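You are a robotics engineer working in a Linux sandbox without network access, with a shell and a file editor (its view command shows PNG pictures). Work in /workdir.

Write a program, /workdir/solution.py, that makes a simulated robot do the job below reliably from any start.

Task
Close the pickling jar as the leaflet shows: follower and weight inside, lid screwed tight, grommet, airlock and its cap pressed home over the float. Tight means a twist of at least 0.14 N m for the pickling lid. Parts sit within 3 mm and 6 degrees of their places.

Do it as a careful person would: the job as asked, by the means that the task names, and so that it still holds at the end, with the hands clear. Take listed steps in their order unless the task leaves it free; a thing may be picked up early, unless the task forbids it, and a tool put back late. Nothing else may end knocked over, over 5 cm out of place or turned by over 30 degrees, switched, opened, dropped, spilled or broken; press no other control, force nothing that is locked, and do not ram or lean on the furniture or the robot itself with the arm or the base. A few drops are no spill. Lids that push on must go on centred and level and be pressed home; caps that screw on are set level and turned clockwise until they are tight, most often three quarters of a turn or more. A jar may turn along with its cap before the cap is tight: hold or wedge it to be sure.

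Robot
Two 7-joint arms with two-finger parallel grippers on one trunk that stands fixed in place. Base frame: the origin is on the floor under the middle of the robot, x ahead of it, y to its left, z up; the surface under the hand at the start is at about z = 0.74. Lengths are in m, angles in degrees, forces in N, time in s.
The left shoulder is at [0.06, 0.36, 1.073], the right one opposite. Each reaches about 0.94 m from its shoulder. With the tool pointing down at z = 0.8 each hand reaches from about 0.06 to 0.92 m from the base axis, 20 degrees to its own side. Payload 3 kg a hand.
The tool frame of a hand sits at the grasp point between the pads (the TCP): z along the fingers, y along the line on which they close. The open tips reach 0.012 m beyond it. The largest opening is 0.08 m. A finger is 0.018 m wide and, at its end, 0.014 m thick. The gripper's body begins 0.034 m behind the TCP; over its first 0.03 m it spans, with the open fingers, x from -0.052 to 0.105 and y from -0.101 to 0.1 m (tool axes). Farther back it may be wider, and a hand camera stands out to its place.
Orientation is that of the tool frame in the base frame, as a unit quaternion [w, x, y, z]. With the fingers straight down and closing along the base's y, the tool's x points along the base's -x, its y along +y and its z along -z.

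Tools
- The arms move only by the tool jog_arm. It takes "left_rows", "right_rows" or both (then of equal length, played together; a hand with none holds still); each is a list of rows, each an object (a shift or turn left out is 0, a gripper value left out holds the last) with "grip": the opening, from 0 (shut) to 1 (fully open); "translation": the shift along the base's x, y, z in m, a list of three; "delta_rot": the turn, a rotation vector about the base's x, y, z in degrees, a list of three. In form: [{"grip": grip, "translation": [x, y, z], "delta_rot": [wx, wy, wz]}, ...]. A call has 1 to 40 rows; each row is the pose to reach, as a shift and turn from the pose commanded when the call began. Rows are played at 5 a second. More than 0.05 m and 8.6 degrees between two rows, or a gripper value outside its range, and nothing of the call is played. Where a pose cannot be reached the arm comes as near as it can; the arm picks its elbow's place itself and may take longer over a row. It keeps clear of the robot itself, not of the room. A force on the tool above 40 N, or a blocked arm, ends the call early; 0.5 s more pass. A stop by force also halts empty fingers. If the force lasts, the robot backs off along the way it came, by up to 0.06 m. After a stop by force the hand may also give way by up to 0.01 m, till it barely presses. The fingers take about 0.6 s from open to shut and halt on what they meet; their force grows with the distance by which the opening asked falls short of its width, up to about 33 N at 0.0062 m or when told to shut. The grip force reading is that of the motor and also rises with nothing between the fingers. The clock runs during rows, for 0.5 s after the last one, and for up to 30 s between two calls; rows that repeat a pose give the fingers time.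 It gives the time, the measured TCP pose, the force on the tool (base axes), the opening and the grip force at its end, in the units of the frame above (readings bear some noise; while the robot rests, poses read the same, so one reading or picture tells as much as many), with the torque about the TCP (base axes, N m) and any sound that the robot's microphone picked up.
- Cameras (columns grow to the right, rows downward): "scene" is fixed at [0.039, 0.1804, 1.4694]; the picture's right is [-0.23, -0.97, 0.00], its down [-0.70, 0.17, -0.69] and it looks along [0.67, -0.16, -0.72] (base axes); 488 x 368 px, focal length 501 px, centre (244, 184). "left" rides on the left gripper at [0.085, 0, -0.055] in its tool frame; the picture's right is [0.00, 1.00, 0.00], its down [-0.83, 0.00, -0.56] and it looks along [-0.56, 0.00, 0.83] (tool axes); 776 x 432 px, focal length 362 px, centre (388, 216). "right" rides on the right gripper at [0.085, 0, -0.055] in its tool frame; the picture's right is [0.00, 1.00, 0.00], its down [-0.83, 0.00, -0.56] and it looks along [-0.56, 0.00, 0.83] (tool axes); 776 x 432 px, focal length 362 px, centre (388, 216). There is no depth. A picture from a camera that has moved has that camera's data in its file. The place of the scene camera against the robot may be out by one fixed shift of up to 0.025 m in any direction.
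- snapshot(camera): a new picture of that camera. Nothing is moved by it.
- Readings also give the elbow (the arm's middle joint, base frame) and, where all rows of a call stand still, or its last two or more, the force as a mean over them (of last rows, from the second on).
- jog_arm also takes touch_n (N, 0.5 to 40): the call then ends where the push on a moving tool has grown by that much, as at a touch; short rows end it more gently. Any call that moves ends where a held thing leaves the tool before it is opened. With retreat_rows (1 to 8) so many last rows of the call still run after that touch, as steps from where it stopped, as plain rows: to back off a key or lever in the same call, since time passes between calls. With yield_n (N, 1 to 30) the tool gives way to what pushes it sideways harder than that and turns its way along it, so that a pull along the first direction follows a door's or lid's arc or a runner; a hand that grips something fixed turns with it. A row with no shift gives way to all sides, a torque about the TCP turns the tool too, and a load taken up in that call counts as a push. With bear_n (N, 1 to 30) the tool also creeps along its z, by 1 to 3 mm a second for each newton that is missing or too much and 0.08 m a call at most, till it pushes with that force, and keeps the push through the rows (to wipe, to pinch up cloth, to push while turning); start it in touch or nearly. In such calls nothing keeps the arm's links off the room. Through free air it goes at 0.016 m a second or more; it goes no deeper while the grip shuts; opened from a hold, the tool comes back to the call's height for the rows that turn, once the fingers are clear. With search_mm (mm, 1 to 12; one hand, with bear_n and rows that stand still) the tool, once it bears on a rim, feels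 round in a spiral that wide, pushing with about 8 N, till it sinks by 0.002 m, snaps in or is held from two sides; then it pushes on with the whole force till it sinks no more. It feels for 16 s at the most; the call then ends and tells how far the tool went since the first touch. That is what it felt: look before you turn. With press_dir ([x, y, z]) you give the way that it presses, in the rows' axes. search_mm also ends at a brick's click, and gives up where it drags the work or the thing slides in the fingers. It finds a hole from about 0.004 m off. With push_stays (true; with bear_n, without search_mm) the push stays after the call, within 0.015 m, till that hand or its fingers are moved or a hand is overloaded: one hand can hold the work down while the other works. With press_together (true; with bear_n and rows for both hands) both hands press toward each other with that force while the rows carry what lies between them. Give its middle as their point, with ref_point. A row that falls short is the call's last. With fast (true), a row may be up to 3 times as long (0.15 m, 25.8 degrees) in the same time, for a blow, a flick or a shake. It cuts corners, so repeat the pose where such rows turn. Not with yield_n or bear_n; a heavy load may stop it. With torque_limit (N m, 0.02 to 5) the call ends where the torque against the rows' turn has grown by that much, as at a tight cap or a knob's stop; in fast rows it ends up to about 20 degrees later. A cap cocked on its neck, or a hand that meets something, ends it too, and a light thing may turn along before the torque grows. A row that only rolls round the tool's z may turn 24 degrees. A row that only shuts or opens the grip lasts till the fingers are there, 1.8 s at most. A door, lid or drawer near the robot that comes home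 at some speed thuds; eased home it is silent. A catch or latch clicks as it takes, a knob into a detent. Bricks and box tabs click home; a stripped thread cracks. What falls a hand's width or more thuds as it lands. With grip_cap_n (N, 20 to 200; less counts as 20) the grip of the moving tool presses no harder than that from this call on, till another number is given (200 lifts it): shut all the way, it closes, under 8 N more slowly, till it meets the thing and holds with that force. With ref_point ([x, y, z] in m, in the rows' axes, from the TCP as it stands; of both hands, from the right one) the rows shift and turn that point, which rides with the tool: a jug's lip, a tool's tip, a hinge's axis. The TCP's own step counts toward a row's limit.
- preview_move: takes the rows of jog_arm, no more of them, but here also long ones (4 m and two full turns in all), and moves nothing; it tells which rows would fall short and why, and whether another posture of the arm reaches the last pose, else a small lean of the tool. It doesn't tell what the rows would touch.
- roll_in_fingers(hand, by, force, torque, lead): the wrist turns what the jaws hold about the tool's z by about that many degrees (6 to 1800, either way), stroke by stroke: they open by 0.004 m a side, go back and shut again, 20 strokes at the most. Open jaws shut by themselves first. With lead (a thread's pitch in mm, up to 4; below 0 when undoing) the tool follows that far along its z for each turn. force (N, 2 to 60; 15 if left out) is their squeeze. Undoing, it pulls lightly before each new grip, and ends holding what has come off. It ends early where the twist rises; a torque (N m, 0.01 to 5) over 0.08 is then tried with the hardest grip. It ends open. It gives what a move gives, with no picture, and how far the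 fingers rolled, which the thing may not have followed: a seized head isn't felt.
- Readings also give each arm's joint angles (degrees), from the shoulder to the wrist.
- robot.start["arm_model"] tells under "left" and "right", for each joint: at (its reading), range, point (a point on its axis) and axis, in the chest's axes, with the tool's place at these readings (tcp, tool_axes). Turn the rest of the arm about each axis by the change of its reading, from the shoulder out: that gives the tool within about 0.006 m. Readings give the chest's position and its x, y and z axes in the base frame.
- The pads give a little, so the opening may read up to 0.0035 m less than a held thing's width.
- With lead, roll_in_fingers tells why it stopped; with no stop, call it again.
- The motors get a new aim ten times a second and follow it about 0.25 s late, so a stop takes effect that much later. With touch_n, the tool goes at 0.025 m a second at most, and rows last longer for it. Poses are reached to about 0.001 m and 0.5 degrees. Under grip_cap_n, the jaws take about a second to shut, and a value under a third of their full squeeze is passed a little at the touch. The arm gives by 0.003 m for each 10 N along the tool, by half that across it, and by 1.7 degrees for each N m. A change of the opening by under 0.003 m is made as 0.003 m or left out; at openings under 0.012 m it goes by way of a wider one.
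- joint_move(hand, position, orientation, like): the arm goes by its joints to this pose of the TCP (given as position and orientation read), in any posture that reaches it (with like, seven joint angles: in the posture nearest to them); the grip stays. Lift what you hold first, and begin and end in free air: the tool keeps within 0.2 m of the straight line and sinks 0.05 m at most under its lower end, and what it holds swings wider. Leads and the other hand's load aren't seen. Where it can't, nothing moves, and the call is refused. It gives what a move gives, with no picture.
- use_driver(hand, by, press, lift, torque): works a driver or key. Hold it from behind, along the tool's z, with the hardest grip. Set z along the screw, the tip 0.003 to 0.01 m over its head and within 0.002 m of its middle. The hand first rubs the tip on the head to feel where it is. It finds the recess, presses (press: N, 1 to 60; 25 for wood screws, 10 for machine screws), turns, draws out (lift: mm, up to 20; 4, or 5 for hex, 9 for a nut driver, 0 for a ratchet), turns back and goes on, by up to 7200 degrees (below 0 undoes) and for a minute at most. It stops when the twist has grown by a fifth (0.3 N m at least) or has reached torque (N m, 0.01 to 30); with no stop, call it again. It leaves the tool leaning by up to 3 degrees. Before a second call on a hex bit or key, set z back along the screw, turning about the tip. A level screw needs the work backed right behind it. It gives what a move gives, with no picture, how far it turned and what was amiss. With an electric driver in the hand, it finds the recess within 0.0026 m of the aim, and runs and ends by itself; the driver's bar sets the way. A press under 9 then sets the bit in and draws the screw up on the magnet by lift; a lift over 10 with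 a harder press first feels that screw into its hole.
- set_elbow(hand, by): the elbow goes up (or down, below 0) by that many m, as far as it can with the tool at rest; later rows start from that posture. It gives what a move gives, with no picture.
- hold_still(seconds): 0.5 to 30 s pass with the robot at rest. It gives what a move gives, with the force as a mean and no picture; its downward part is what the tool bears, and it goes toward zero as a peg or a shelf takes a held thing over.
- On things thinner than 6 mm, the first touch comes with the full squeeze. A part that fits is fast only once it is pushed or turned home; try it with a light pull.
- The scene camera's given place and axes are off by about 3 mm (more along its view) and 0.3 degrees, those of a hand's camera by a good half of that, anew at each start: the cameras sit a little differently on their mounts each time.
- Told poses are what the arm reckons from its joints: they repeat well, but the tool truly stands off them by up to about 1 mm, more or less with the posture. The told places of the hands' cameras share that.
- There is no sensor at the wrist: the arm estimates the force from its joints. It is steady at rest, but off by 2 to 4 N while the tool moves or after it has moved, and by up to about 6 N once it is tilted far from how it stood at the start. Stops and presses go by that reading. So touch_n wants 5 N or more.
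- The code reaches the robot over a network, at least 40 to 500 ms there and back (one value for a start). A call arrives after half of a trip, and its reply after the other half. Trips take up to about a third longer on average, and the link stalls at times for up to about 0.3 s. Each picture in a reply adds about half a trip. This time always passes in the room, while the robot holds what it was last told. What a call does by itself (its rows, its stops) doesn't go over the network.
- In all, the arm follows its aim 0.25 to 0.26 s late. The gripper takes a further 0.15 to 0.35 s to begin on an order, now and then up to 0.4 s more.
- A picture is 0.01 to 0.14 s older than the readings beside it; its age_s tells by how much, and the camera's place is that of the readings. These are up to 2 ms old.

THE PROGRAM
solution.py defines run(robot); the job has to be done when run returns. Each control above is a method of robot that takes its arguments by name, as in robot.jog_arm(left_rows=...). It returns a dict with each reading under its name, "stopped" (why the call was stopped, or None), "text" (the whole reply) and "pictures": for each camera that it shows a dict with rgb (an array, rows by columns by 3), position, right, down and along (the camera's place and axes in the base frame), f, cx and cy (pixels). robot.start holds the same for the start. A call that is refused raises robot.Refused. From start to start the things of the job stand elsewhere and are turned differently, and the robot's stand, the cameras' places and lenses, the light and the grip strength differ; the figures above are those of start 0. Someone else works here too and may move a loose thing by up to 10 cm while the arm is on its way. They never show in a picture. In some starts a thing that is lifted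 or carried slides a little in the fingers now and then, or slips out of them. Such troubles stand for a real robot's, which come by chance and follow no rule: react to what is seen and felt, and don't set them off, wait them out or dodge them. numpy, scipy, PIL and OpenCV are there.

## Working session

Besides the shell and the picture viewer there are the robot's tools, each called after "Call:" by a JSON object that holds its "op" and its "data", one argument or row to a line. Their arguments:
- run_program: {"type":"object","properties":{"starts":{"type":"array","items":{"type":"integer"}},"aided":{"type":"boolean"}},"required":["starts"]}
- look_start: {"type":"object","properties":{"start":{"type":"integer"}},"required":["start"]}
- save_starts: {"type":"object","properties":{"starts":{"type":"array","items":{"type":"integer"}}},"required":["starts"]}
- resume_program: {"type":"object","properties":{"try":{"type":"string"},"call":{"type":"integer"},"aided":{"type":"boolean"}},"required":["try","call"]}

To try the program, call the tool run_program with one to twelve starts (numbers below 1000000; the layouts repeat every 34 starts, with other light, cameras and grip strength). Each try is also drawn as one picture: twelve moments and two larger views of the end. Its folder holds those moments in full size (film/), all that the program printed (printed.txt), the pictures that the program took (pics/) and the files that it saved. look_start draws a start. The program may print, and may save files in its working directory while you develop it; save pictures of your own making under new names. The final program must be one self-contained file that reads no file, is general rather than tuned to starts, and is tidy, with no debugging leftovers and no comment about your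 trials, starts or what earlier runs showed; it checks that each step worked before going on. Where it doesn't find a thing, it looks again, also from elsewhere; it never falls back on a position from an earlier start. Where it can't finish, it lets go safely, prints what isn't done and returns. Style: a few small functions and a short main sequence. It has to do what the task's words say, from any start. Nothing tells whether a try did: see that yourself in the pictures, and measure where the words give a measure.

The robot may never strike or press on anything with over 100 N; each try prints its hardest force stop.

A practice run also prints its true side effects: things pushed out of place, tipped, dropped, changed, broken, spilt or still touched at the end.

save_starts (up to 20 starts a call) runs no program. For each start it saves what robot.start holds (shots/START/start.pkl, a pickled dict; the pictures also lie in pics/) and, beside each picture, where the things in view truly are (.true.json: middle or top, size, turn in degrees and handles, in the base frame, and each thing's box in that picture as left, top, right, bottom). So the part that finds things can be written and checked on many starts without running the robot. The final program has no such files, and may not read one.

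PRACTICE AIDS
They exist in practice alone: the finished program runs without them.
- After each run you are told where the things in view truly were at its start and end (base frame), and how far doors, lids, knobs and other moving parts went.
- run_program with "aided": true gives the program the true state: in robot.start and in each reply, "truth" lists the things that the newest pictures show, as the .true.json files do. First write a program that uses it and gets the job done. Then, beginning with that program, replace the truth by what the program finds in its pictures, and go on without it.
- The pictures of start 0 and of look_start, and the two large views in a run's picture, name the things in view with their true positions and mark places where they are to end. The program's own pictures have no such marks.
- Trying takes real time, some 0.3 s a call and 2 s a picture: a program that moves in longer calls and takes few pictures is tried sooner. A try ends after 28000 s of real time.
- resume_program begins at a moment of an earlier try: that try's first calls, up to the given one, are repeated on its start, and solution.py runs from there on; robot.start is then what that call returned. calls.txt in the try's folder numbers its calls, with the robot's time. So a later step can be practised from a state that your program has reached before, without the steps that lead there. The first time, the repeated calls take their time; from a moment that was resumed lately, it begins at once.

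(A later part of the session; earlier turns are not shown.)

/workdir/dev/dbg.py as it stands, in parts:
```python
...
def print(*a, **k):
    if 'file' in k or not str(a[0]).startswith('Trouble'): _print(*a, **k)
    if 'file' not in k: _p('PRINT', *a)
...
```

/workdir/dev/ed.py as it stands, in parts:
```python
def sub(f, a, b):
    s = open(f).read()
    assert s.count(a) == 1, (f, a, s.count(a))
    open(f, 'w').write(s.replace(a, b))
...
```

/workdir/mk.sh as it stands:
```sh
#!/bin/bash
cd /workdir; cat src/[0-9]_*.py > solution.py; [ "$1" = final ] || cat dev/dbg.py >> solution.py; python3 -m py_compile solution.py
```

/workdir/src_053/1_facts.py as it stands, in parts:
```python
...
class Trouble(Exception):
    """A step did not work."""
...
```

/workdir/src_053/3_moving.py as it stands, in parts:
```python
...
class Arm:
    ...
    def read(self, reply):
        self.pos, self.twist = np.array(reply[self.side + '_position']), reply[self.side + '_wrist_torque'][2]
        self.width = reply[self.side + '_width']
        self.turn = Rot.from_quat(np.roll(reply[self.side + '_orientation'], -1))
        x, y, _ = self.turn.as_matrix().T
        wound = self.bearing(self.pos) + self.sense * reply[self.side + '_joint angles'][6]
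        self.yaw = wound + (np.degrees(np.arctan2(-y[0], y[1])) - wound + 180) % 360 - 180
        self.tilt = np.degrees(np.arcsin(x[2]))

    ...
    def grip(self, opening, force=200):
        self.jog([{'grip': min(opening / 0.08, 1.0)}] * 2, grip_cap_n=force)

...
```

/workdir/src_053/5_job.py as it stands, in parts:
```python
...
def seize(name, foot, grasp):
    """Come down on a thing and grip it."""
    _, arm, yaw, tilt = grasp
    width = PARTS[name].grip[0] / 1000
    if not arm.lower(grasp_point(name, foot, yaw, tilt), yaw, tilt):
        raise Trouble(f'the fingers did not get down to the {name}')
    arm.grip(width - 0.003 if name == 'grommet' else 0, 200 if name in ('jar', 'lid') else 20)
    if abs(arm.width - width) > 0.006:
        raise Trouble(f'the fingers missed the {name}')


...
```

```bash
cd /workdir && awk '/>> take grommet/{f=1} f{print} /find_on_jar grommet/{if(f) exit}' runs/053_start141/log.txt | cut -c1-200 | grep -v 'match jar'; grep -n "grommet" runs/053_start138/log.txt | head -5;  awk '/>> take grommet/{f=1} f{print} /recover/{if(f) exit}' runs/053_start138/log.txt | cut -c1-200 | grep -v 'match jar'; ls runs | sed 's/_.*//' | uniq | tr '\n' ' '; ls dev
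```

```text
>> take grommet gap 8 left yaw -85 tilt 0
#248 502.1 r [0.5654, -0.1676, 1.0296] yaw 108.0 tilt 0.2,-0.1 F [2.4, 0.0, 1.4] Tz 0.03 w 0.0796 g 0.1 E [0.14, -0.32, 1.39] J [58, 2, -37, 123, 1, 55, -88] 
#249 503.5 r [0.5094, -0.1888, 1.0941] yaw 108.1 tilt -0.2,0.1 F [1.5, 1.1, 1.2] Tz -0.13 w 0.0796 g 0.1 E [0.09, -0.4, 1.39] J [59, -16, -36, 129, -10, 64, -80] 
#250 506.6 r [0.249, -0.4201, 1.303] yaw -0.1 tilt -0.1,0.1 F [0.8, 0.7, 1.4] Tz 0.06 w 0.0796 g 0.1 E [-0.16, -0.29, 1.31] J [-17, -59, 0, 130, 0, 109, -17] SWING
#251 509.4 l [0.4839, 0.0096, 1.0933] yaw -84.6 tilt 0.1,0.2 F [-0.1, 0.4, 1.1] Tz 0.0 w 0.0801 g 0.0 E [0.12, 0.31, 1.39] J [36, -1, 3, 116, 0, 64, -45] SWING
#252 511.4 l [0.6117, -0.0957, 1.0303] yaw -84.5 tilt 0.0,-0.5 F [-0.8, 0.3, 2.3] Tz 0.06 w 0.0421 g 0.0 E [0.24, 0.21, 1.29] J [40, 33, 0, 78, 0, 70, -45] 
#253 521.1 l [0.6113, -0.0953, 0.8094] yaw -84.5 tilt -0.0,0.3 F [-1.0, 0.9, 1.9] Tz 0.1 w 0.0421 g 0.1 E [0.28, 0.17, 1.22] J [40, 48, 0, 85, 0, 46, -45] {'touch_n': 15}
#255 snap 
     match grommet x1 s12 [ 0.6099 -0.0958  0.74  ] d [-1.5 -0.1  0. ] lean 0.0 clar 1.44 col 0.93
#256 525.4 l [0.6108, -0.0956, 0.771] yaw -84.5 tilt -0.0,0.3 F [-0.5, 1.0, 2.1] Tz 0.07 w 0.0421 g 0.1 E [0.29, 0.17, 1.2] J [40, 53, 0, 84, 0, 43, -45] {'touch_n': 7}
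#257 526.6 l [0.6098, -0.0958, 0.7648] yaw -84.5 tilt -0.1,-0.4 F [0.2, 1.2, 2.6] Tz 0.11 w 0.0421 g 0.1 E [0.29, 0.17, 1.19] J [40, 54, 0, 83, 0, 44, -45] {'touch_n': 7}
#258 527.8 l [0.6091, -0.0963, 0.7623] yaw -84.9 tilt 0.0,0.0 F [-0.4, 1.7, 2.6] Tz 0.12 w 0.0421 g 0.1 E [0.29, 0.17, 1.19] J [40, 54, 0, 83, 0, 43, -45] {'touch_n': 7}
#259 528.7 l [0.61, -0.0953, 0.7599] yaw -84.3 tilt 0.0,0.0 F [-0.4, 1.7, 2.7] Tz 0.19 w 0.0421 g 0.0 E [0.29, 0.17, 1.19] J [40, 54, 0, 83, 0, 43, -45] {'touch_n': 7}
#260 530.9 l [0.61, -0.0957, 0.7603] yaw -84.4 tilt -0.0,0.2 F [-0.3, 1.7, 3.2] Tz 0.18 w 0.0218 g 4.1 E [0.29, 0.17, 1.19] J [40, 54, 0, 83, 0, 43, -45] {'grip_cap_n': 20}
#261 532.1 l [0.6102, -0.0955, 0.7748] yaw -84.4 tilt 0.0,0.0 F [-0.1, 1.0, 1.6] Tz 0.11 w 0.0218 g 3.7 E [0.29, 0.17, 1.2] J [40, 52, 0, 84, 0, 44, -45] 
>> line_up grommet
#262 534.8 l [0.6102, -0.0952, 1.0295] yaw -84.4 tilt 0.0,0.0 F [0.4, 0.8, 0.4] Tz 0.15 w 0.0218 g 4.0 E [0.25, 0.21, 1.3] J [38, 32, 2, 79, -1, 69, -44] 
#263 537.2 l [0.5551, -0.2083, 1.0311] yaw -137.2 tilt 0.1,-0.1 F [-0.7, 0.3, -0.2] Tz 0.02 w 0.0218 g 3.8 E [0.25, 0.16, 1.25] J [43, 43, 10, 62, -7, 76, -85] 
#264 541.5 l [0.5547, -0.2089, 0.9415] yaw -137.1 tilt 0.1,-0.1 F [-0.4, 0.0, 1.1] Tz 0.1 w 0.0218 g 3.9 E [0.26, 0.16, 1.23] J [42, 46, 10, 69, -8, 66, -84] {'touch_n': 15}
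#266 snap 
     match grommet x1 s0 [ 0.5547 -0.2088  0.9222] d [-0.2  0.   0.7] lean 0.6 clar 0.98 col 0.92
     match grommet x1 s6 [ 0.5539 -0.2097  0.9213] d [ 1.1  0.1 -0.2] lean 0.3 clar 1.03 col 0.94
     match lid x1 s4 [ 0.5732 -0.1912  0.867 ] d [-0. -0.  0.] lean 0.0 clar 0.82 col 0.94
>> feel_in
#267 547.1 l [0.5727, -0.191, 0.9231] yaw -137.0 tilt -0.9,0.0 F [0.0, 0.5, 0.9] Tz 0.09 w 0.0234 g 11.5 E [0.27, 0.16, 1.23] J [40, 47, 10, 71, -7, 63, -87] {'touch_n': 7}
#268 548.9 l [0.5735, -0.1917, 0.9177] yaw -137.1 tilt -0.9,0.0 F [-0.5, 0.7, 0.8] Tz 0.09 w 0.0247 g 17.6 E [0.27, 0.16, 1.23] J [40, 47, 10, 71, -7, 63, -87] {'touch_n': 7}
#269 549.9 l [0.5737, -0.1915, 0.9143] yaw -137.0 tilt -0.5,-0.1 F [-0.3, 0.3, 1.3] Tz 0.17 w 0.0247 g 17.1 E [0.27, 0.16, 1.23] J [40, 48, 10, 71, -8, 63, -86] {'touch_n': 7}
#270 550.9 l [0.5732, -0.1905, 0.9114] yaw -137.1 tilt -0.5,-0.1 F [-0.7, 0.3, 1.0] Tz 0.06 w 0.0247 g 17.2 E [0.27, 0.16, 1.23] J [40, 48, 10, 71, -8, 62, -86] {'touch_n': 7}
#271 553.3 l [0.5728, -0.1915, 0.9028] yaw -137.1 tilt -0.9,0.0 F [-0.9, -0.1, 2.2] Tz 0.18 w 0.0247 g 17.9 E [0.27, 0.16, 1.22] J [40, 48, 10, 71, -8, 61, -87] {'touch_n': 6} stopped in row 7 (left h
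#272 554.9 l [0.5728, -0.1915, 0.9028] yaw -137.1 tilt -0.9,0.0 F [-0.7, -0.4, 1.5] Tz 0.19 w 0.0387 g 0.0 E [0.27, 0.16, 1.22] J [40, 48, 10, 71, -8, 61, -87] {'grip_cap_n': 200}
#273 556.7 l [0.573, -0.1915, 0.9381] yaw -137.1 tilt -0.9,0.0 F [0.4, 0.2, 2.2] Tz 0.18 w 0.0387 g 0.0 E [0.27, 0.17, 1.24] J [40, 46, 11, 70, -7, 65, -87] 
>> find_on_jar grommet
18:     match grommet x4 s12 [0.7984 0.2235 0.74  ] d [0.4 0.5 0. ] lean 0.0 clar 0.85 col 0.48
396:>> install grommet
397:>> calibrate grommet
399:>> calibrate grommet
401:>> calibrate grommet
>> take grommet gap 34 left yaw -10 tilt 0
#249 473.5 l [0.5613, 0.0307, 1.0297] yaw -120.7 tilt 0.1,-0.4 F [-0.1, -0.4, -1.1] Tz -0.02 w 0.08 g 0.1 E [0.22, 0.34, 1.36] J [-16, 18, 53, 110, -16, 61, -76] 
#250 474.8 l [0.5104, 0.0635, 1.0944] yaw -120.7 tilt 0.0,0.4 F [2.2, -0.2, -0.4] Tz -0.02 w 0.08 g 0.1 E [0.11, 0.31, 1.39] J [-24, -5, 56, 118, 4, 64, -90] 
#251 477.7 l [0.6012, 0.26, 1.0927] yaw -10.6 tilt -0.0,-0.1 F [3.1, 0.2, 0.0] Tz -0.16 w 0.08 g 0.0 E [0.14, 0.35, 1.39] J [-5, 0, 16, 116, 0, 65, 0] SWING
#252 480.7 l [0.7986, 0.2241, 1.0311] yaw -10.7 tilt -0.0,-0.1 F [0.0, 2.1, -1.4] Tz -0.06 w 0.042 g 0.0 E [0.33, 0.33, 1.25] J [2, 42, 13, 63, -9, 76, 4] 
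#253 490.9 l [0.798, 0.2231, 0.8096] yaw -10.2 tilt 0.2,0.4 F [0.1, 0.2, 0.3] Tz -0.08 w 0.042 g 0.2 E [0.37, 0.33, 1.18] J [3, 56, 10, 71, -11, 54, 6] {'touch_n': 15}
#255 snap 
     match grommet x1 s12 [0.7988 0.2236 0.74  ] d [0.5 0.1 0. ] lean 0.0 clar 1.46 col 0.88
#256 494.4 l [0.7989, 0.223, 0.771] yaw -10.2 tilt -0.0,-0.1 F [-0.4, 2.4, -0.7] Tz 0.01 w 0.042 g 0.1 E [0.37, 0.33, 1.16] J [4, 61, 10, 69, -11, 51, 6] {'touch_n': 7}
#257 495.4 l [0.7987, 0.2242, 0.7661] yaw -10.7 tilt -0.0,-0.1 F [0.6, 0.0, -1.3] Tz 0.05 w 0.042 g 0.0 E [0.38, 0.33, 1.15] J [4, 61, 10, 69, -11, 50, 5] {'touch_n': 7}
#258 496.2 l [0.799, 0.2229, 0.762] yaw -10.7 tilt -0.0,-0.1 F [-0.3, -0.8, 0.2] Tz 0.05 w 0.042 g 0.1 E [0.38, 0.32, 1.15] J [4, 62, 10, 69, -11, 50, 5] {'touch_n': 7}
#259 496.9 l [0.7991, 0.2244, 0.7595] yaw -10.7 tilt -0.0,-0.1 F [-0.3, -0.4, 1.5] Tz 0.02 w 0.042 g 0.0 E [0.38, 0.33, 1.15] J [4, 62, 10, 69, -11, 50, 5] {'touch_n': 7}
#260 498.5 l [0.7991, 0.224, 0.7587] yaw -10.1 tilt -0.0,-0.1 F [0.4, 0.2, 1.7] Tz 0.04 w 0.0246 g 0.0 E [0.38, 0.33, 1.15] J [4, 62, 10, 69, -11, 50, 5] {'grip_cap_n': 20}
#261 499.5 l [0.7986, 0.2243, 0.7733] yaw -10.1 tilt -0.0,-0.1 F [1.7, 1.4, -0.7] Tz -0.06 w 0.0246 g 0.0 E [0.37, 0.33, 1.16] J [4, 60, 10, 70, -11, 51, 5] 
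>> line_up grommet
#262 501.9 l [0.7987, 0.2237, 1.0308] yaw -10.2 tilt -0.2,0.5 F [0.7, 1.7, 0.1] Tz 0.13 w 0.0246 g 0.1 E [0.33, 0.33, 1.25] J [2, 42, 13, 64, -10, 75, 4] 
#263 505.5 l [0.5616, 0.0302, 1.0297] yaw -121.1 tilt 0.2,-0.3 F [0.8, 3.4, 0.4] Tz -0.12 w 0.0246 g 0.1 E [0.2, 0.31, 1.36] J [-2, 14, 38, 110, -10, 60, -81] 
#264 509.6 l [0.5602, 0.0301, 0.9422] yaw -120.9 tilt 0.1,0.3 F [1.0, 1.0, -0.4] Tz -0.01 w 0.0246 g 0.2 E [0.24, 0.31, 1.34] J [0, 21, 35, 115, -16, 48, -77] {'touch_n': 15}
#266 snap 
     match grommet x1 s0 [0.5606 0.0306 0.9176] d [-0.1  0.2 -5.7] lean 0.3 clar 0.19 col 0.00
     match grommet x1 s6 [0.5556 0.0233 0.9309] d [ 8.8 -0.3  7.6] lean -9.9 clar 0.22 col 0.00
!! TROUBLE line_up the grommet is no longer in the fingers
PRINT Trouble with the grommet: the grommet is no longer in the fingers
>> recover
002 004 005 006 007 008 009 010 011 012 013 014 015 016 017 018 019 020 021 022 023 024 025 026 027 028 029 030 031 032 033 034 035 036 037 038 039 040 041 042 043 044 045 046 047 048 049 050 051 052 053 __pycache__
ba.py
ba2.py
base.py
brief.sh
close.py
col.py
crop.py
ctx.sh
d1.py
d2.py
dbg.py
draw.py
dz.py
e1.py
e2.py
e3.py
e4.py
ed.py
fall.py
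hand.py
ik.py
lib.py
m1.py
m2.py
m3.py
mkx.sh
mlib.py
mont.py
motion.py
mstat.py
oval.py
p20.py
plan.py
reach.py
rz.py
sheet.py
sol.py
stat.py
study.py
sum.sh
sv.py
t_base.py
t_fall.py
t_hand.py
t_jar.py
t_leaf.py
t_seek.py
t_seek2.py
t_spot.py
t_stack.py
t_stack2.py
t_table.py
t_wb.py
tab.py
truth.py
vision.py
x1.py
x2.py
x20.py
x21.py
x30.py
x31.py
x32.py
x33.py
x34.py
xs.sh
ys.sh
zoom.py
zs.py
```

```bash
cd /workdir && cat dev/oval.py | head -40; python3 - <<'E'
import re,glob
for f in sorted(glob.glob('runs/*_start*/log.txt')):
    t=open(f).read()
    for m in re.finditer(r'>> take grommet[^\n]*\n((?:(?!>> take|>> find_on_jar|>> recover).*\n)+)', t):
        a=m.group(1)
        i=a.find("grip_cap_n': 20}")
        if i<0: continue
        a=a[a.rfind('\n',0,i)+1:]
        ws=re.findall(r' w ([\d.]+) g ([\d.]+)',a)[:5]
        tr=re.search(r'!! TROUBLE (.*)',a)
        mm=re.search(r'match grommet x1 s\d .*? d \[(.*?)\] lean (\S+) clar (\S+)',a)
        print(f.split('/')[1], ' '.join(f'{float(w)*1000:.1f}/{g}' for w,g in ws), mm.groups() if mm else '', tr.group(1) if tr else '')
E
```

```text
import sys, re, json, glob, numpy as np, cv2
sys.path.insert(0,'.')
src=''.join(open(f).read() for f in sorted(glob.glob('src/[1-3]_*.py')))
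exec(src)
for run in sys.argv[1:]:
    L=open(run+'/log.txt').read().split('\n')
    i=[k for k,l in enumerate(L) if 'line_up grommet' in l][0]
    corr=[np.array(re.findall(r'-?[\d.]+',l),float)/1000 for l in L[:i] if 'correction' in l][-1]
    j=[k for k in range(i,len(L)) if 'match grommet' in L[k]][0]
    mv=[l for l in L[i:j] if ' yaw ' in l][-1]
    nums=lambda s: np.array(re.findall(r'-?\d+\.?\d*',s),float)
    br=re.findall(r'\[([^\]]*)\]',L[j]); foot=nums(br[0])-nums(br[2])/1000
    pos=nums(re.findall(r'\[([^\]]*)\]',mv)[0]); yaw=float(re.search(r'yaw (\S+)',mv)[1]); w=float(re.search(r' w (\S+)',mv)[1]); g=re.search(r' g (\S+)',mv)[1]
    best=None
    for f in glob.glob(run+'/pics/*.json'):
        d=json.load(open(f))
        if 'position' not in d or 'scene' in f: continue
        e=np.linalg.norm(np.array(d['position'])-(pos+attitude(yaw).apply([.085,0,-.055])))
        if best is None or e<best[0]: best=(e,f,d)
    e,f,d=best; d['rgb']=cv2.imread(f[:-5]+'.png')[...,::-1]
    turn=attitude(yaw)
    v=View(d,turn.apply(corr),[])
    R=Rot.from_euler('z',yaw,degrees=True)
    def score(x):
        A=R.as_matrix()@np.diag([x[0],x[1],1]); ft=foot+R.apply(x[2:5])/1000
        p,t=outline('grommet',np.linalg.inv(A)@(v.eye-ft))
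        return -v.edges((ft+p@A.T)[None],(t@A.T)[None]).mean()
    res=[]
    for sx in (1,1.05,1.1):
      for sy in (.88,.94,1):
        x0=np.array([sx,sy,0,0,0.]); r=minimize(score,x0,method='Nelder-Mead',options=dict(initial_simplex=np.vstack([x0,x0+np.diag([.02,.02,.3,.3,.3])]),maxfev=300))
        res.append((r.fun,r.x))
    res.sort(key=lambda a:a[0])
    print(run,f,round(e,4),'w',w,w/.026,'g',g,[ (round(a,2),np.round(x,3).tolist()) for a,x in res[:3]])
016_start51 23.0/1.7 23.0/2.0 23.0/2.4 23.0/2.3 23.0/1.8  
017_start0 22.4/3.3 22.4/2.9 22.4/3.2 22.4/3.4 22.4/3.2  
017_start10 23.1/1.5 23.1/1.2 23.1/1.9 23.1/1.6 23.1/1.5  
017_start5 23.4/1.7 23.4/2.2 23.4/1.9 23.4/1.9 23.4/1.6  
017_start8 22.2/3.7 22.2/3.9 22.2/4.2 22.2/3.5 22.2/3.6  
034_start0 22.4/3.0 22.4/2.5 22.4/3.4 22.4/2.9 22.4/2.8 ('-0.1 -0.8  0.1', '0.3', '1.07') 
037_start33 22.9/2.2 22.9/1.8 22.9/2.2 22.9/2.0 22.9/1.9 ('-0.3  1.   1.2', '0.9', '1.11') 
038_start0 22.7/2.3 22.7/2.4 22.7/2.7 22.7/2.4 22.7/2.3 ('-0.1 -0.2  0.7', '0.3', '0.92') 
038_start13 23.0/2.0 23.0/2.1 23.0/2.2 22.7/0.0  line_up the grommet slipped out of the fingers
038_start20 23.8/2.4 23.8/2.2 23.8/1.9 23.8/1.5 23.8/1.8 ('-0.  -0.1  0.8', '0.1', '0.90') 
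038_start22 23.2/3.9 23.2/3.4 23.2/3.0 23.2/3.0 23.2/3.0 ('-0.3  0.   0.2', '1.0', '1.02') 
038_start29 21.8/4.2 21.8/3.8 21.8/3.6 21.8/4.5 21.8/3.9 ('-0.3  0.2  0.5', '0.9', '1.07') 
038_start33 21.4/3.0 21.4/2.4 21.4/2.2 21.4/2.1 21.4/2.7 ('-0.5  1.2  0.9', '1.9', '1.05') 
038_start33 22.0/3.3 22.0/3.3 22.0/3.4 22.0/3.3 22.0/3.2 ('-0.8 -0.2  0.1', '2.7', '1.11') 
038_start33 22.0/3.8 22.0/3.6 22.0/3.7 22.0/4.0 22.0/3.6 ('-0.2  0.1  0.7', '0.8', '1.01') 
038_start5 21.4/3.8 21.4/3.5 21.4/3.8 21.4/3.2 21.4/2.8 ('-0.4 -0.6  0.9', '1.3', '0.84') 
038_start5 23.4/1.6 23.4/2.0 23.4/2.2 23.4/2.2 23.4/1.8 ('-0.1 -0.3  1.2', '0.4', '0.94') 
038_start8 22.2/3.7 22.2/3.6 22.2/4.1 22.2/3.6 22.2/3.9 ('-0.2  0.1  0.1', '0.6', '1.23') 
039_start14 23.0/1.4 23.0/1.7 23.0/1.7 23.0/2.1 23.0/1.8 ('-0.1  2.4 -1. ', '0.5', '0.89') 
039_start14 23.5/1.7 23.5/1.6 23.5/2.0 23.5/1.8 23.5/1.8 (' 0.3  0.2 -8.4', '-1.1', '1.04') 
039_start15 23.8/2.3 23.8/2.6 23.8/2.6 23.8/2.4 23.8/1.9 ('-0.1 -0.2  0.6', '0.3', '1.00') 
039_start16 21.8/3.2 21.4/3.6 21.8/3.5 21.8/3.3 21.8/3.1 ('-0.3 -0.2  1.1', '1.2', '0.98') 
039_start19 22.2/3.8 22.2/4.5 22.2/3.5 22.2/4.5 22.2/3.8 (' 0.7 -0.1 -2.3', '-2.6', '1.14') 
039_start19 23.2/2.6 23.2/2.5 23.2/2.8 23.2/2.5 23.2/1.9 ('-0.1 -0.   0.4', '0.5', '1.14') 
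039_start2 22.0/2.3 22.0/2.5 22.0/3.0 22.0/2.8 22.0/2.4 ('-0.2  0.1  0.3', '0.8', '1.00') 
039_start21 22.0/3.9 22.0/3.3 22.0/3.0 22.0/3.5 22.0/3.5 ('-0.4 -1.   0.9', '1.4', '0.96') 
039_start24 21.8/3.0 21.8/2.4 21.8/2.9 21.8/2.5 21.8/2.7 ('-0.2  1.6 -0.4', '0.5', '0.94') 
039_start4 22.1/3.4 22.1/3.5 22.1/3.5 22.1/3.9 22.1/3.7 ('-0.3  0.4  0.3', '1.2', '0.95') 
039_start7 21.9/2.9 21.9/2.1 21.9/2.5 21.9/2.3 21.9/2.6 ('-0.3  0.4 -0.1', '1.0', '0.93') 
040_start11 22.7/3.3 22.7/3.1 22.7/2.9 22.7/2.9 22.7/3.2 ('-0.4 -0.5  0.7', '1.3', '0.96') 
040_start13 23.4/2.3 23.4/2.7 23.4/2.5 23.4/2.2 23.4/2.4 ('-0.1 -0.1  0.5', '0.5', '1.02') 
040_start20 23.4/2.1 23.4/2.1 23.4/2.7 23.4/2.6 23.4/2.3 ('-0.2 -0.3  0.7', '0.8', '0.98') 
040_start22 23.2/3.2 23.2/3.8 23.2/3.2 23.2/2.9 23.2/3.7 ('-0.3  0.   0.4', '1.2', '1.01') 
040_start23 21.6/4.0 21.6/4.2 21.6/4.0 21.6/3.9 21.6/3.6 ('-0.4  0.2  0.3', '1.5', '0.98') 
040_start27 22.7/2.0 22.7/2.1 22.7/2.0 22.7/2.5 22.7/2.5 ('-0.2 -0.7  0.6', '0.7', '1.06') 
040_start28 21.8/4.4 21.8/4.5 21.8/4.6 21.8/4.5 21.8/4.1 ('-0.1  0.1  0.5', '0.2', '0.96') 
040_start30 23.4/3.0 23.4/2.8 23.4/2.3 23.4/3.0 23.4/2.5 ('0.  0.3 0.4', '-0.1', '1.10') 
040_start32 23.6/2.1 23.6/1.8 23.6/1.7 23.6/1.9 23.6/1.8 ('-0.2 -0.2 -1. ', '0.7', '1.09') 
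040_start33 21.4/2.5 22.0/4.2 21.4/2.5 21.4/2.0 21.4/2.8 ('-0.6  1.   1. ', '2.2', '1.04') 
040_start33 23.2/2.9 23.2/2.0 23.2/2.5 23.2/2.1 23.2/1.6 ('-2.8 -0.9  4.5', '10.1', '0.25') 
040_start33 21.4/2.9 21.4/3.0 21.4/2.1 21.4/2.6 21.4/2.9 ('-2.9 -0.5 -3.2', '10.4', '0.76') 
040_start33 21.7/2.1 21.7/2.4 21.7/2.8 21.7/2.5 21.7/2.8 (' 1.3 -0.3 -1. ', '-4.6', '0.58') feel_in the grommet slipped out of the fingers
040_start9 23.6/2.8 23.6/1.6 23.6/2.4 23.6/2.2 23.6/2.2 ('-0.1  0.3  0.3', '0.4', '1.02') 
041_start17 23.2/1.9 23.2/1.7 23.2/1.6 23.2/1.2 23.2/2.3  
041_start7 23.0/3.6 23.0/3.0 23.0/3.0 23.0/2.9 23.0/3.1  
042_start0 22.4/3.1 22.4/3.3 22.4/2.9 22.4/3.5 22.4/2.6 ('-0.1 -0.7  0.1', '0.4', '1.16') 
042_start12 22.4/3.7 22.4/3.6 22.4/3.4 22.4/3.5 22.4/3.8 ('-0.3 -0.2  0.1', '1.1', '0.95') 
042_start14 23.2/1.9 23.2/2.0 23.2/2.1 23.2/2.0 23.2/1.9 ('-0.1  0.5  0.4', '0.5', '1.05') 
042_start14 23.5/2.0 23.5/1.2 23.5/1.4 23.5/1.4 23.5/1.3 (' 0.  -0.4  0.1', '-0.1', '1.05') 
042_start15 23.5/3.1 23.5/2.7 23.5/2.7 23.5/3.0 23.5/2.8 ('-0.2  0.8  0.4', '0.6', '1.03') 
042_start24 21.8/2.9 21.8/2.5 21.8/2.8 21.8/3.0 21.8/2.6 ('-0.1  0.6 -0.4', '0.4', '0.97') 
042_start24 23.0/3.0 23.0/3.2 23.0/3.2 23.0/2.7 23.0/2.7 ('-0.2  0.7  0.3', '0.7', '1.00') 
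042_start25 23.4/3.0 23.8/3.6 23.8/3.8 23.4/2.8 23.4/3.0 (' 0.  -0.4 -2.1', '-0.1', '1.00') 
042_start29 23.4/1.1 23.1/1.5 22.8/1.3 22.8/1.4 23.1/2.1 ('-0.2 -0.1 -8. ', '0.5', '1.17') feel_in the grommet slipped out of the fingers
042_start31 23.0/2.7 23.0/3.2 23.0/3.6 23.0/3.4 23.0/3.1 ('-0.1  0.5  0.5', '0.3', '1.10') 
042_start5 23.5/1.1 23.5/1.6 23.5/1.8 23.5/2.0 23.5/2.2 (' 0.  -0.1  0.6', '-0.1', '1.02') 
042_start8 23.4/1.8 23.4/2.3 23.4/1.8 23.4/1.4 23.4/1.4 ('-0.2 -0.2 -3.5', '0.9', '1.19') 
043_start29 23.1/1.3 23.1/1.4 23.1/1.3 23.1/2.0 23.1/1.8 (' 0.1 -0.3  0.4', '-0.2', '1.20') 
047_start33 23.2/1.5 23.2/0.1 22.9/0.1  set_down the grommet slipped out of the fingers
047_start33 23.2/2.0 22.9/2.0 22.9/2.7 22.9/2.6 22.9/1.6 ('-0.2  2.   1.2', '0.5', '1.12') 
047_start33 21.4/2.1 21.4/1.8 21.4/2.3 21.4/2.1 21.4/2.3 ('-0.2  0.8 -0.5', '0.6', '0.94') 
048_start14 21.9/3.8 21.9/3.5 21.9/3.6 21.9/2.4 21.9/4.0  
049_start101 22.6/3.5 22.6/3.4 22.6/3.4 22.6/3.3 22.6/3.5 ('-0.7  0.1  1.2', '2.6', '1.01') 
049_start101 23.5/3.0 23.5/2.5 23.5/2.9 23.5/2.9 23.5/2.5 ('-0.1 -0.2 -0.3', '0.3', '1.10') 
049_start105 23.3/1.6 23.3/2.0 23.3/2.3 23.3/1.7 23.3/2.0 ('-0.2 -0.6  0.4', '0.6', '0.92') 
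049_start108 22.1/4.1 22.1/4.1 22.1/3.6 22.1/4.8 22.1/3.6 ('-0.  -0.2 -0.1', '0.2', '1.04') 
049_start110 23.5/2.3 23.5/2.1 23.5/2.3 23.5/2.8 23.5/2.0 ('-0.  -0.3  0.2', '0.1', '1.17') 
049_start113 22.2/4.1 22.2/4.5 22.2/4.3 22.2/4.2 22.2/5.0 ('-0.4 -0.   0.2', '1.4', '0.98') 
049_start115 22.9/1.8 22.9/1.3 22.9/1.3 22.9/1.7 22.9/1.9 ('-0.  -0.7 -0.1', '0.0', '1.03') 
049_start122 22.7/2.7 22.7/3.1 22.7/3.1 22.7/3.7 22.7/3.0 ('-0.5 -0.2  0.8', '1.7', '0.88') 
049_start126 22.1/4.5 22.1/3.6 22.1/3.8 22.1/3.9 22.1/3.4 ('-0.1  0.2 -0.2', '0.4', '1.04') 
049_start126 23.0/1.9 23.0/1.8 23.0/2.1 23.0/1.7 23.0/2.5 ('-0.   0.6  0.6', '0.1', '1.18') 
049_start127 23.4/2.2 23.4/2.0 23.4/1.9 23.4/1.6 23.4/1.7 ('-0.1  0.4  0.2', '0.2', '1.04') 
049_start130 23.5/1.7 23.5/1.6 23.5/1.8 23.5/1.6 23.5/1.5 ('-0.  -0.7 -0.2', '0.1', '0.96') 
049_start131 22.8/2.3 22.8/2.2 22.8/2.1 22.8/1.9 22.8/1.6 ('-0.  -0.4  0.2', '0.0', '1.14') 
049_start134 23.2/0.1 23.0/1.0 23.0/0.8 23.0/1.5 23.0/1.0 ('-0.  -0.  -2.9', '0.1', '1.06') 
053_start136 23.3/3.8 23.1/2.4  take the grommet slipped out of the fingers
053_start136 22.0/4.0 22.0/3.7 22.0/3.7 22.0/3.7 22.0/3.9 ('-0.2 -0.4  0.8', '0.7', '0.92') 
053_start137 23.6/2.2 23.6/2.0 23.6/1.4 23.6/1.4 23.6/2.1 (' 0.  -0.5  0.8', '-0.0', '1.01') 
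053_start138 24.6/0.0 24.6/0.0 24.6/0.1 24.6/0.1 24.6/0.2 ('-0.1  0.2 -5.7', '0.3', '0.19') line_up the grommet is no longer in the fingers
053_start138 23.6/3.3 23.6/3.4 23.6/3.3 23.6/2.9 23.6/3.3 ('-0.  1.  1.', '0.1', '0.96') 
053_start140 23.1/2.5 23.1/2.4 23.1/2.6 23.1/2.0 23.1/2.7 ('-0.4 -0.4  1. ', '1.4', '0.81') 
053_start141 21.8/4.1 21.8/3.7 21.8/4.0 21.8/3.8 21.8/3.9 ('-0.2  0.   0.7', '0.6', '0.98') 
053_start143 23.6/3.1 24.0/3.5 24.0/3.0 24.0/3.1 24.0/3.8 ('-0.2  0.4  1. ', '0.5', '0.93') 
053_start145 23.9/3.2 22.9/3.6  take the grommet slipped out of the fingers
053_start145 22.3/4.2 22.3/4.2 21.7/2.9 22.0/3.2 22.0/2.7 ('-0.2 -0.4 -1.6', '0.6', '1.15') 
053_start146 22.7/3.7 22.4/4.2 22.0/2.5 22.4/4.2 21.7/2.3 ('-0.2  0.4 -4.5', '0.7', '1.10') 
053_start148 23.1/4.0 22.7/3.4 22.7/4.0 22.7/4.0 22.7/3.7 ('-0.2 -0.4  1. ', '0.7', '1.07') 
053_start150 23.0/2.0 23.2/1.8 23.2/1.5 23.2/1.9 23.2/1.6 ('-0.  -0.6  0.1', '0.2', '1.15') 
053_start150 21.9/2.9 21.9/3.3 21.9/3.4 21.9/3.3 21.9/3.1 ('-0.1  0.2  0.2', '0.4', '1.02') 
053_start151 22.0/4.6 22.0/3.6 22.0/4.9 22.0/4.1 22.0/4.3 ('-0.3 -0.6 -0.5', '1.0', '0.95') 
053_start163 23.3/1.7 23.3/0.0 23.3/0.1 23.3/0.1 23.3/0.0 (' 1.4  0.7 -0.4', '-4.9', '0.25') line_up the grommet is no longer in the fingers
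053_start163 23.3/3.0 23.1/1.6  take the grommet slipped out of the fingers
053_start163 23.1/1.8 22.9/1.2 22.9/1.1 22.9/0.9 22.9/1.5 ('-0.1 -1.   0.1', '0.4', '0.99') 
```

```bash
cd /workdir && cat dev/ed.py && PYTHONPATH=dev python3 - <<'E'
from ed import *
sub(M,"""        self.width = reply[self.side + '_width']
""","""        self.width, self.pinch = reply[self.side + '_width'], reply[self.side + '_grasp_force']
""")
sub(J,'''    """Come down on a thing and grip it."""''','''    """Come down on a thing and grip it; the soft grommet only so far that it pushes back."""''')
sub(J,"""    arm.grip(width - 0.003 if name == 'grommet' else 0, 200 if name in ('jar', 'lid') else 20)
    if abs(arm.width - width) > 0.006:
        raise Trouble(f'the fingers missed the {name}')
""","""    for opening in (width - 0.004, width - 0.007) if name == 'grommet' else (0,):
        arm.grip(opening, 200 if name in ('jar', 'lid') else 20)
        if arm.pinch > 2 and abs(arm.width - width) < 0.007:
            return
    raise Trouble(f'the fingers missed the {name}')
""")
E
grep -h -A0 "grip_cap_n': 20}" runs/049_*/log.txt runs/053_*/log.txt | grep -oE ' w [0-9.]+ g [0-9.]+' | awk '{w=int($2*1000/3+0.5)*3; if(!(w in lo)||$4<lo[w])lo[w]=$4; if($4>hi[w])hi[w]=$4; n[w]++} END{for(k in n) print k, n[k], lo[k], hi[k]}' | sort -n; ./mk.sh
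```

```text
def sub(f, a, b):
    s = open(f).read()
    assert s.count(a) == 1, (f, a, s.count(a))
    open(f, 'w').write(s.replace(a, b))
F, S, M, B, J = ['/workdir/src/' + n for n in ('1_facts.py', '2_seeing.py', '3_moving.py', '4_bench.py', '5_job.py')]
12 32 15.6 20.4
18 29 16.3 20.2
21 9 2.9 4.6
24 25 0.0 4.0
33 24 16.4 20.4
39 34 16.4 20.2
42 23 16.9 20.6
```

Call:
{"op": "run_program", "data": {
  "starts": [152,153,154,155,157,158,159,162,166,167,169,170]
}}

```text
start 152: the program ran to its end; ended at 2364 s after 940 calls; force stops 0; side effects: none; picture: runs/054_start152/film.png
truly, at the start (base frame, m): pickling jar middle [0.537, -0.066, 0.81], turned 31.0 degrees; pickle follower middle [0.783, -0.148, 0.755], turned -56.0 degrees; pickling weight middle [0.765, 0.055, 0.749], turned -43.0 degrees; airlock float middle [0.379, 0.02, 0.755], turned -48.0 degrees; pickling lid middle [0.597, 0.121, 0.751], turned -23.0 degrees; rubber grommet middle [0.63, -0.129, 0.749], turned -71.0 degrees; airlock middle [0.377, -0.102, 0.777], turned 165.0 degrees; airlock cap middle [0.318, 0.005, 0.746], turned -129.0 degrees; pickling jar leaflet middle [0.514, -0.325, 0.873], turned -172.0 degrees; drying block middle [0.377, -0.102, 0.75], turned 165.0 degrees
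truly, at the end (base frame, m): pickling jar middle [0.55, -0.067, 0.81], turned 2.0 degrees; pickle follower middle [0.55, -0.068, 0.863], turned 59.0 degrees; airlock float middle [0.551, -0.067, 0.929], turned 178.0 degrees; pickling lid middle [0.55, -0.067, 0.878], turned 23.0 degrees; rubber grommet middle [0.55, -0.067, 0.89], turned 21.0 degrees; airlock middle [0.55, -0.067, 0.916], turned 85.0 degrees; airlock cap middle [0.55, -0.067, 0.946], turned 153.0 degrees
The jar is closed.

start 153: the program ran to its end; ended at 923 s after 473 calls; force stops 0; side effects: none; picture: runs/054_start153/film.png
truly, at the start (base frame, m): pickling jar middle [0.594, 0.122, 0.81], turned -79.0 degrees; pickle follower middle [0.706, -0.033, 0.755], turned 163.0 degrees; pickling weight middle [0.476, -0.122, 0.749], turned -44.0 degrees; airlock float middle [0.45, -0.031, 0.755], turned -16.0 degrees; pickling lid middle [0.714, 0.122, 0.751], turned -141.0 degrees; rubber grommet middle [0.605, -0.099, 0.749], turned -70.0 degrees; airlock middle [0.364, -0.091, 0.777], turned -144.0 degrees; airlock cap middle [0.447, 0.117, 0.746], turned -124.0 degrees; pickling jar leaflet middle [0.557, -0.294, 0.873], turned -179.0 degrees; drying block middle [0.364, -0.091, 0.75], turned -144.0 degrees
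truly, at the end (base frame, m): pickling jar middle [0.6, 0.122, 0.81], turned -92.0 degrees; pickle follower middle [0.601, 0.123, 0.863], turned -103.0 degrees; pickling weight middle [0.601, 0.123, 0.861], turned 135.0 degrees; airlock float middle [0.6, 0.122, 0.929], turned 77.0 degrees; pickling lid middle [0.6, 0.122, 0.878], turned -51.0 degrees; rubber grommet middle [0.6, 0.122, 0.89], turned 21.0 degrees; airlock middle [0.6, 0.122, 0.916], turned -54.0 degrees; airlock cap middle [0.6, 0.122, 0.946], turned -35.0 degrees
The jar is closed.

start 154: the program ran to its end; ended at 925 s after 494 calls; force stops 0; side effects: none; picture: runs/054_start154/film.png
truly, at the start (base frame, m): pickling jar middle [0.643, -0.098, 0.81], turned -47.0 degrees; pickle follower middle [0.793, 0.006, 0.755], turned 43.0 degrees; pickling weight middle [0.748, -0.122, 0.749], turned 136.0 degrees; airlock float middle [0.712, 0.131, 0.755], turned -47.0 degrees; pickling lid middle [0.5, 0.132, 0.751], turned -121.0 degrees; rubber grommet middle [0.636, 0.041, 0.749], turned 60.0 degrees; airlock middle [0.459, -0.079, 0.777], turned 157.0 degrees; airlock cap middle [0.423, 0.005, 0.746], turned -160.0 degrees; pickling jar leaflet middle [0.643, -0.324, 0.873], turned -172.0 degrees; drying block middle [0.459, -0.079, 0.75], turned 157.0 degrees
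truly, at the end (base frame, m): pickling jar middle [0.649, -0.086, 0.81], turned -82.0 degrees; pickle follower middle [0.649, -0.086, 0.863], turned -120.0 degrees; airlock float middle [0.648, -0.085, 0.929], turned -155.0 degrees; pickling lid middle [0.649, -0.086, 0.878], turned 93.0 degrees; rubber grommet middle [0.649, -0.086, 0.89], turned 123.0 degrees; airlock middle [0.649, -0.086, 0.916], turned -123.0 degrees; airlock cap middle [0.649, -0.086, 0.947], turned 128.0 degrees
The jar is closed.

start 155: the program ran to its end; ended at 920 s after 428 calls; force stops 0; side effects: none; picture: runs/054_start155/film.png
truly, at the start (base frame, m): pickling jar middle [0.576, -0.096, 0.81], turned -54.0 degrees; pickle follower middle [0.717, -0.014, 0.755], turned -133.0 degrees; pickling weight middle [0.63, 0.057, 0.749], turned 40.0 degrees; airlock float middle [0.528, 0.104, 0.755], turned -13.0 degrees; pickling lid middle [0.714, -0.112, 0.751], turned -124.0 degrees; rubber grommet middle [0.557, 0.019, 0.749], turned 116.0 degrees; airlock middle [0.457, 0.012, 0.777], turned -150.0 degrees; airlock cap middle [0.403, -0.093, 0.746], turned 166.0 degrees; pickling jar leaflet middle [0.563, -0.332, 0.873], turned -165.0 degrees; drying block middle [0.457, 0.012, 0.75], turned -150.0 degrees
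truly, at the end (base frame, m): pickling jar middle [0.589, -0.078, 0.81], turned -110.0 degrees; pickle follower middle [0.589, -0.077, 0.863], turned -131.0 degrees; pickling weight middle [0.589, -0.078, 0.861], turned 77.0 degrees; airlock float middle [0.588, -0.078, 0.929], turned 61.0 degrees; pickling lid middle [0.589, -0.078, 0.878], turned 160.0 degrees; rubber grommet middle [0.589, -0.078, 0.89], turned -85.0 degrees; airlock middle [0.589, -0.078, 0.916], turned -47.0 degrees; airlock cap middle [0.589, -0.078, 0.946], turned -114.0 degrees
The jar is closed.

start 157: the program ran to its end; ended at 761 s after 421 calls; force stops 0; side effects: none; picture: runs/054_start157/film.png
truly, at the start (base frame, m): pickling jar middle [0.704, 0.127, 0.81], turned -20.0 degrees; pickle follower middle [0.473, -0.124, 0.755], turned -174.0 degrees; pickling weight middle [0.495, 0.093, 0.749], turned 97.0 degrees; airlock float middle [0.408, 0.137, 0.755], turned -123.0 degrees; pickling lid middle [0.702, 0.012, 0.751], turned 27.0 degrees; rubber grommet middle [0.358, 0.051, 0.749], turned -70.0 degrees; airlock middle [0.465, -0.04, 0.777], turned 150.0 degrees; airlock cap middle [0.301, 0.16, 0.746], turned 4.0 degrees; pickling jar leaflet middle [0.492, -0.284, 0.873], turned 178.0 degrees; drying block middle [0.465, -0.04, 0.75], turned 150.0 degrees
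truly, at the end (base frame, m): pickling jar middle [0.725, 0.125, 0.81], turned -84.0 degrees; pickle follower middle [0.725, 0.126, 0.863], turned 116.0 degrees; pickling weight middle [0.725, 0.126, 0.861], turned -42.0 degrees; airlock float middle [0.726, 0.125, 0.929], turned 160.0 degrees; pickling lid middle [0.725, 0.125, 0.878], turned -19.0 degrees; rubber grommet middle [0.725, 0.125, 0.89], turned -106.0 degrees; airlock middle [0.725, 0.125, 0.916], turned 86.0 degrees; airlock cap middle [0.725, 0.125, 0.946], turned -66.0 degrees
The jar is closed.

start 158: the program ran to its end; ended at 923 s after 464 calls; force stops 0; side effects: none; picture: runs/054_start158/film.png
truly, at the start (base frame, m): pickling jar middle [0.723, 0.019, 0.81], turned 42.0 degrees; pickle follower middle [0.832, 0.236, 0.755], turned 69.0 degrees; pickling weight middle [0.583, 0.19, 0.749], turned -170.0 degrees; airlock float middle [0.672, 0.118, 0.755], turned 42.0 degrees; pickling lid middle [0.846, 0.145, 0.751], turned -71.0 degrees; rubber grommet middle [0.702, 0.197, 0.749], turned -153.0 degrees; airlock middle [0.599, 0.081, 0.777], turned 177.0 degrees; airlock cap middle [0.51, 0.065, 0.746], turned 52.0 degrees; pickling jar leaflet middle [0.681, -0.213, 0.873], turned -162.0 degrees; drying block middle [0.599, 0.081, 0.75], turned 177.0 degrees
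truly, at the end (base frame, m): pickling jar middle [0.733, 0.017, 0.81], turned 23.0 degrees; pickle follower middle [0.734, 0.016, 0.863], turned -58.0 degrees; pickling weight middle [0.734, 0.016, 0.861], turned 100.0 degrees; airlock float middle [0.734, 0.018, 0.929], turned -53.0 degrees; pickling lid middle [0.733, 0.017, 0.878], turned -92.0 degrees; rubber grommet middle [0.733, 0.017, 0.89], turned 103.0 degrees; airlock middle [0.733, 0.017, 0.916], turned 87.0 degrees; airlock cap middle [0.733, 0.017, 0.946], turned -59.0 degrees
The jar is closed.

start 159: the program ran to its end; ended at 898 s after 464 calls; force stops 0; side effects: none; picture: runs/054_start159/film.png
truly, at the start (base frame, m): pickling jar middle [0.715, 0.138, 0.81], turned -36.0 degrees; pickle follower middle [0.579, 0.105, 0.755], turned 2.0 degrees; pickling weight middle [0.448, 0.129, 0.749], turned 89.0 degrees; airlock float middle [0.404, 0.048, 0.755], turned -81.0 degrees; pickling lid middle [0.68, -0.032, 0.751], turned 100.0 degrees; rubber grommet middle [0.465, -0.12, 0.749], turned -107.0 degrees; airlock middle [0.448, -0.026, 0.777], turned -148.0 degrees; airlock cap middle [0.339, -0.056, 0.746], turned 35.0 degrees; pickling jar leaflet middle [0.619, -0.271, 0.873], turned -177.0 degrees; drying block middle [0.448, -0.026, 0.75], turned -148.0 degrees
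truly, at the end (base frame, m): pickling jar middle [0.729, 0.144, 0.81], turned -68.0 degrees; pickle follower middle [0.729, 0.143, 0.863], turned -125.0 degrees; pickling weight middle [0.729, 0.142, 0.861], turned -25.0 degrees; airlock float middle [0.729, 0.143, 0.929], turned -148.0 degrees; pickling lid middle [0.729, 0.144, 0.878], turned -169.0 degrees; rubber grommet middle [0.729, 0.144, 0.89], turned -87.0 degrees; airlock middle [0.729, 0.144, 0.916], turned 148.0 degrees; airlock cap middle [0.729, 0.144, 0.946], turned -16.0 degrees
The jar is closed.

start 162: the program ran to its end; ended at 793 s after 433 calls; force stops 0; side effects: none; picture: runs/054_start162/film.png
truly, at the start (base frame, m): pickling jar middle [0.336, 0.144, 0.81], turned -30.0 degrees; pickle follower middle [0.624, -0.144, 0.755], turned 110.0 degrees; pickling weight middle [0.559, -0.027, 0.749], turned -18.0 degrees; airlock float middle [0.642, 0.041, 0.755], turned 47.0 degrees; pickling lid middle [0.73, -0.095, 0.751], turned 91.0 degrees; rubber grommet middle [0.577, 0.147, 0.749], turned -24.0 degrees; airlock middle [0.368, -0.091, 0.777], turned -159.0 degrees; airlock cap middle [0.371, 0.04, 0.746], turned 103.0 degrees; pickling jar leaflet middle [0.58, -0.304, 0.873], turned -180.0 degrees; drying block middle [0.368, -0.091, 0.75], turned -159.0 degrees
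truly, at the end (base frame, m): pickling jar middle [0.336, 0.162, 0.81], turned -96.0 degrees; pickle follower middle [0.336, 0.163, 0.863], turned -96.0 degrees; pickling lid middle [0.336, 0.162, 0.878], turned -25.0 degrees; rubber grommet middle [0.336, 0.162, 0.89], turned 67.0 degrees; airlock middle [0.336, 0.162, 0.916], turned -47.0 degrees; airlock cap middle [0.336, 0.162, 0.946], turned -175.0 degrees
The jar is closed.

start 166: the program ran to its end; ended at 866 s after 424 calls; force stops 0; side effects: none; picture: runs/054_start166/film.png
truly, at the start (base frame, m): pickling jar middle [0.713, -0.108, 0.81], turned 81.0 degrees; pickle follower middle [0.559, -0.102, 0.755], turned 147.0 degrees; pickling weight middle [0.826, 0.007, 0.749], turned -137.0 degrees; airlock float middle [0.515, 0.047, 0.755], turned 17.0 degrees; pickling lid middle [0.575, -0.016, 0.751], turned 91.0 degrees; rubber grommet middle [0.46, -0.066, 0.749], turned 45.0 degrees; airlock middle [0.371, -0.082, 0.777], turned 158.0 degrees; airlock cap middle [0.356, -0.191, 0.746], turned 175.0 degrees; pickling jar leaflet middle [0.484, -0.368, 0.873], turned -178.0 degrees; drying block middle [0.371, -0.082, 0.75], turned 158.0 degrees
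truly, at the end (base frame, m): pickling jar middle [0.723, -0.102, 0.81], turned 57.0 degrees; pickle follower middle [0.722, -0.103, 0.863], turned -152.0 degrees; pickling weight middle [0.722, -0.103, 0.861], turned 169.0 degrees; pickling lid middle [0.723, -0.102, 0.878], turned 1.0 degrees; rubber grommet middle [0.723, -0.102, 0.89], turned 111.0 degrees; airlock middle [0.723, -0.102, 0.916], turned -132.0 degrees; airlock cap middle [0.723, -0.102, 0.946], turned -121.0 degrees
The jar is closed.

start 167: the program ran to its end; ended at 931 s after 522 calls; force stops 0; side effects: none; picture: runs/054_start167/film.png
truly, at the start (base frame, m): pickling jar middle [0.468, -0.047, 0.81], turned -26.0 degrees; pickle follower middle [0.843, -0.197, 0.755], turned 7.0 degrees; pickling weight middle [0.531, -0.157, 0.749], turned 35.0 degrees; airlock float middle [0.625, -0.125, 0.755], turned 128.0 degrees; pickling lid middle [0.778, -0.043, 0.751], turned -28.0 degrees; rubber grommet middle [0.695, -0.178, 0.749], turned 6.0 degrees; airlock middle [0.623, -0.055, 0.777], turned 161.0 degrees; airlock cap middle [0.411, -0.196, 0.746], turned -111.0 degrees; pickling jar leaflet middle [0.641, -0.411, 0.873], turned -174.0 degrees; drying block middle [0.623, -0.055, 0.75], turned 161.0 degrees
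truly, at the end (base frame, m): pickling jar middle [0.481, -0.016, 0.81], turned -130.0 degrees; pickle follower middle [0.482, -0.016, 0.863], turned 9.0 degrees; pickling weight middle [0.483, -0.015, 0.861], turned -28.0 degrees; airlock float middle [0.482, -0.016, 0.929], turned -32.0 degrees; pickling lid middle [0.481, -0.016, 0.878], turned 151.0 degrees; rubber grommet middle [0.481, -0.016, 0.89], turned 107.0 degrees; airlock middle [0.481, -0.016, 0.916], turned -98.0 degrees; airlock cap middle [0.481, -0.016, 0.946], turned -6.0 degrees
The jar is closed.

start 169: the program ran to its end; ended at 952 s after 497 calls; force stops 0; side effects: none; picture: runs/054_start169/film.png
truly, at the start (base frame, m): pickling jar middle [0.674, -0.008, 0.81], turned 49.0 degrees; pickle follower middle [0.613, 0.132, 0.755], turned -29.0 degrees; pickling weight middle [0.809, -0.036, 0.749], turned 35.0 degrees; airlock float middle [0.471, 0.138, 0.755], turned -55.0 degrees; pickling lid middle [0.52, 0.072, 0.751], turned -170.0 degrees; rubber grommet middle [0.756, -0.113, 0.749], turned -58.0 degrees; airlock middle [0.43, -0.081, 0.777], turned -151.0 degrees; airlock cap middle [0.342, -0.086, 0.746], turned 13.0 degrees; pickling jar leaflet middle [0.607, -0.258, 0.873], turned -179.0 degrees; drying block middle [0.43, -0.081, 0.75], turned -151.0 degrees
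truly, at the end (base frame, m): pickling jar middle [0.696, -0.011, 0.81], turned -44.0 degrees; pickle follower middle [0.697, -0.012, 0.863], turned -65.0 degrees; pickling weight middle [0.697, -0.012, 0.861], turned 161.0 degrees; airlock float middle [0.696, -0.01, 0.929], turned 14.0 degrees; pickling lid middle [0.696, -0.011, 0.878], turned -170.0 degrees; rubber grommet middle [0.696, -0.011, 0.89], turned 106.0 degrees; airlock middle [0.696, -0.011, 0.916], turned -73.0 degrees; airlock cap middle [0.696, -0.011, 0.946], turned 87.0 degrees
The jar is closed.

start 170: the program ran to its end; ended at 1004 s after 462 calls; force stops 0; side effects: none; picture: runs/054_start170/film.png
truly, at the start (base frame, m): pickling jar middle [0.406, 0.051, 0.81], turned 76.0 degrees; pickle follower middle [0.862, -0.045, 0.755], turned 150.0 degrees; pickling weight middle [0.674, -0.09, 0.749], turned 67.0 degrees; airlock float middle [0.612, -0.1, 0.755], turned 87.0 degrees; pickling lid middle [0.571, -0.025, 0.751], turned 78.0 degrees; rubber grommet middle [0.714, -0.03, 0.749], turned 114.0 degrees; airlock middle [0.456, -0.107, 0.777], turned 148.0 degrees; airlock cap middle [0.583, 0.069, 0.746], turned -121.0 degrees; pickling jar leaflet middle [0.636, -0.288, 0.873], turned -179.0 degrees; drying block middle [0.456, -0.107, 0.75], turned 148.0 degrees
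truly, at the end (base frame, m): pickling jar middle [0.409, 0.063, 0.81], turned 44.0 degrees; pickle follower middle [0.408, 0.063, 0.863], turned -151.0 degrees; pickling weight middle [0.408, 0.063, 0.861], turned 152.0 degrees; airlock float middle [0.409, 0.063, 0.929], turned -176.0 degrees; pickling lid middle [0.409, 0.063, 0.878], turned -63.0 degrees; rubber grommet middle [0.409, 0.063, 0.89], turned -133.0 degrees; airlock middle [0.409, 0.063, 0.916], turned -104.0 degrees; airlock cap middle [0.409, 0.063, 0.946], turned -20.0 degrees
The jar is closed.
```

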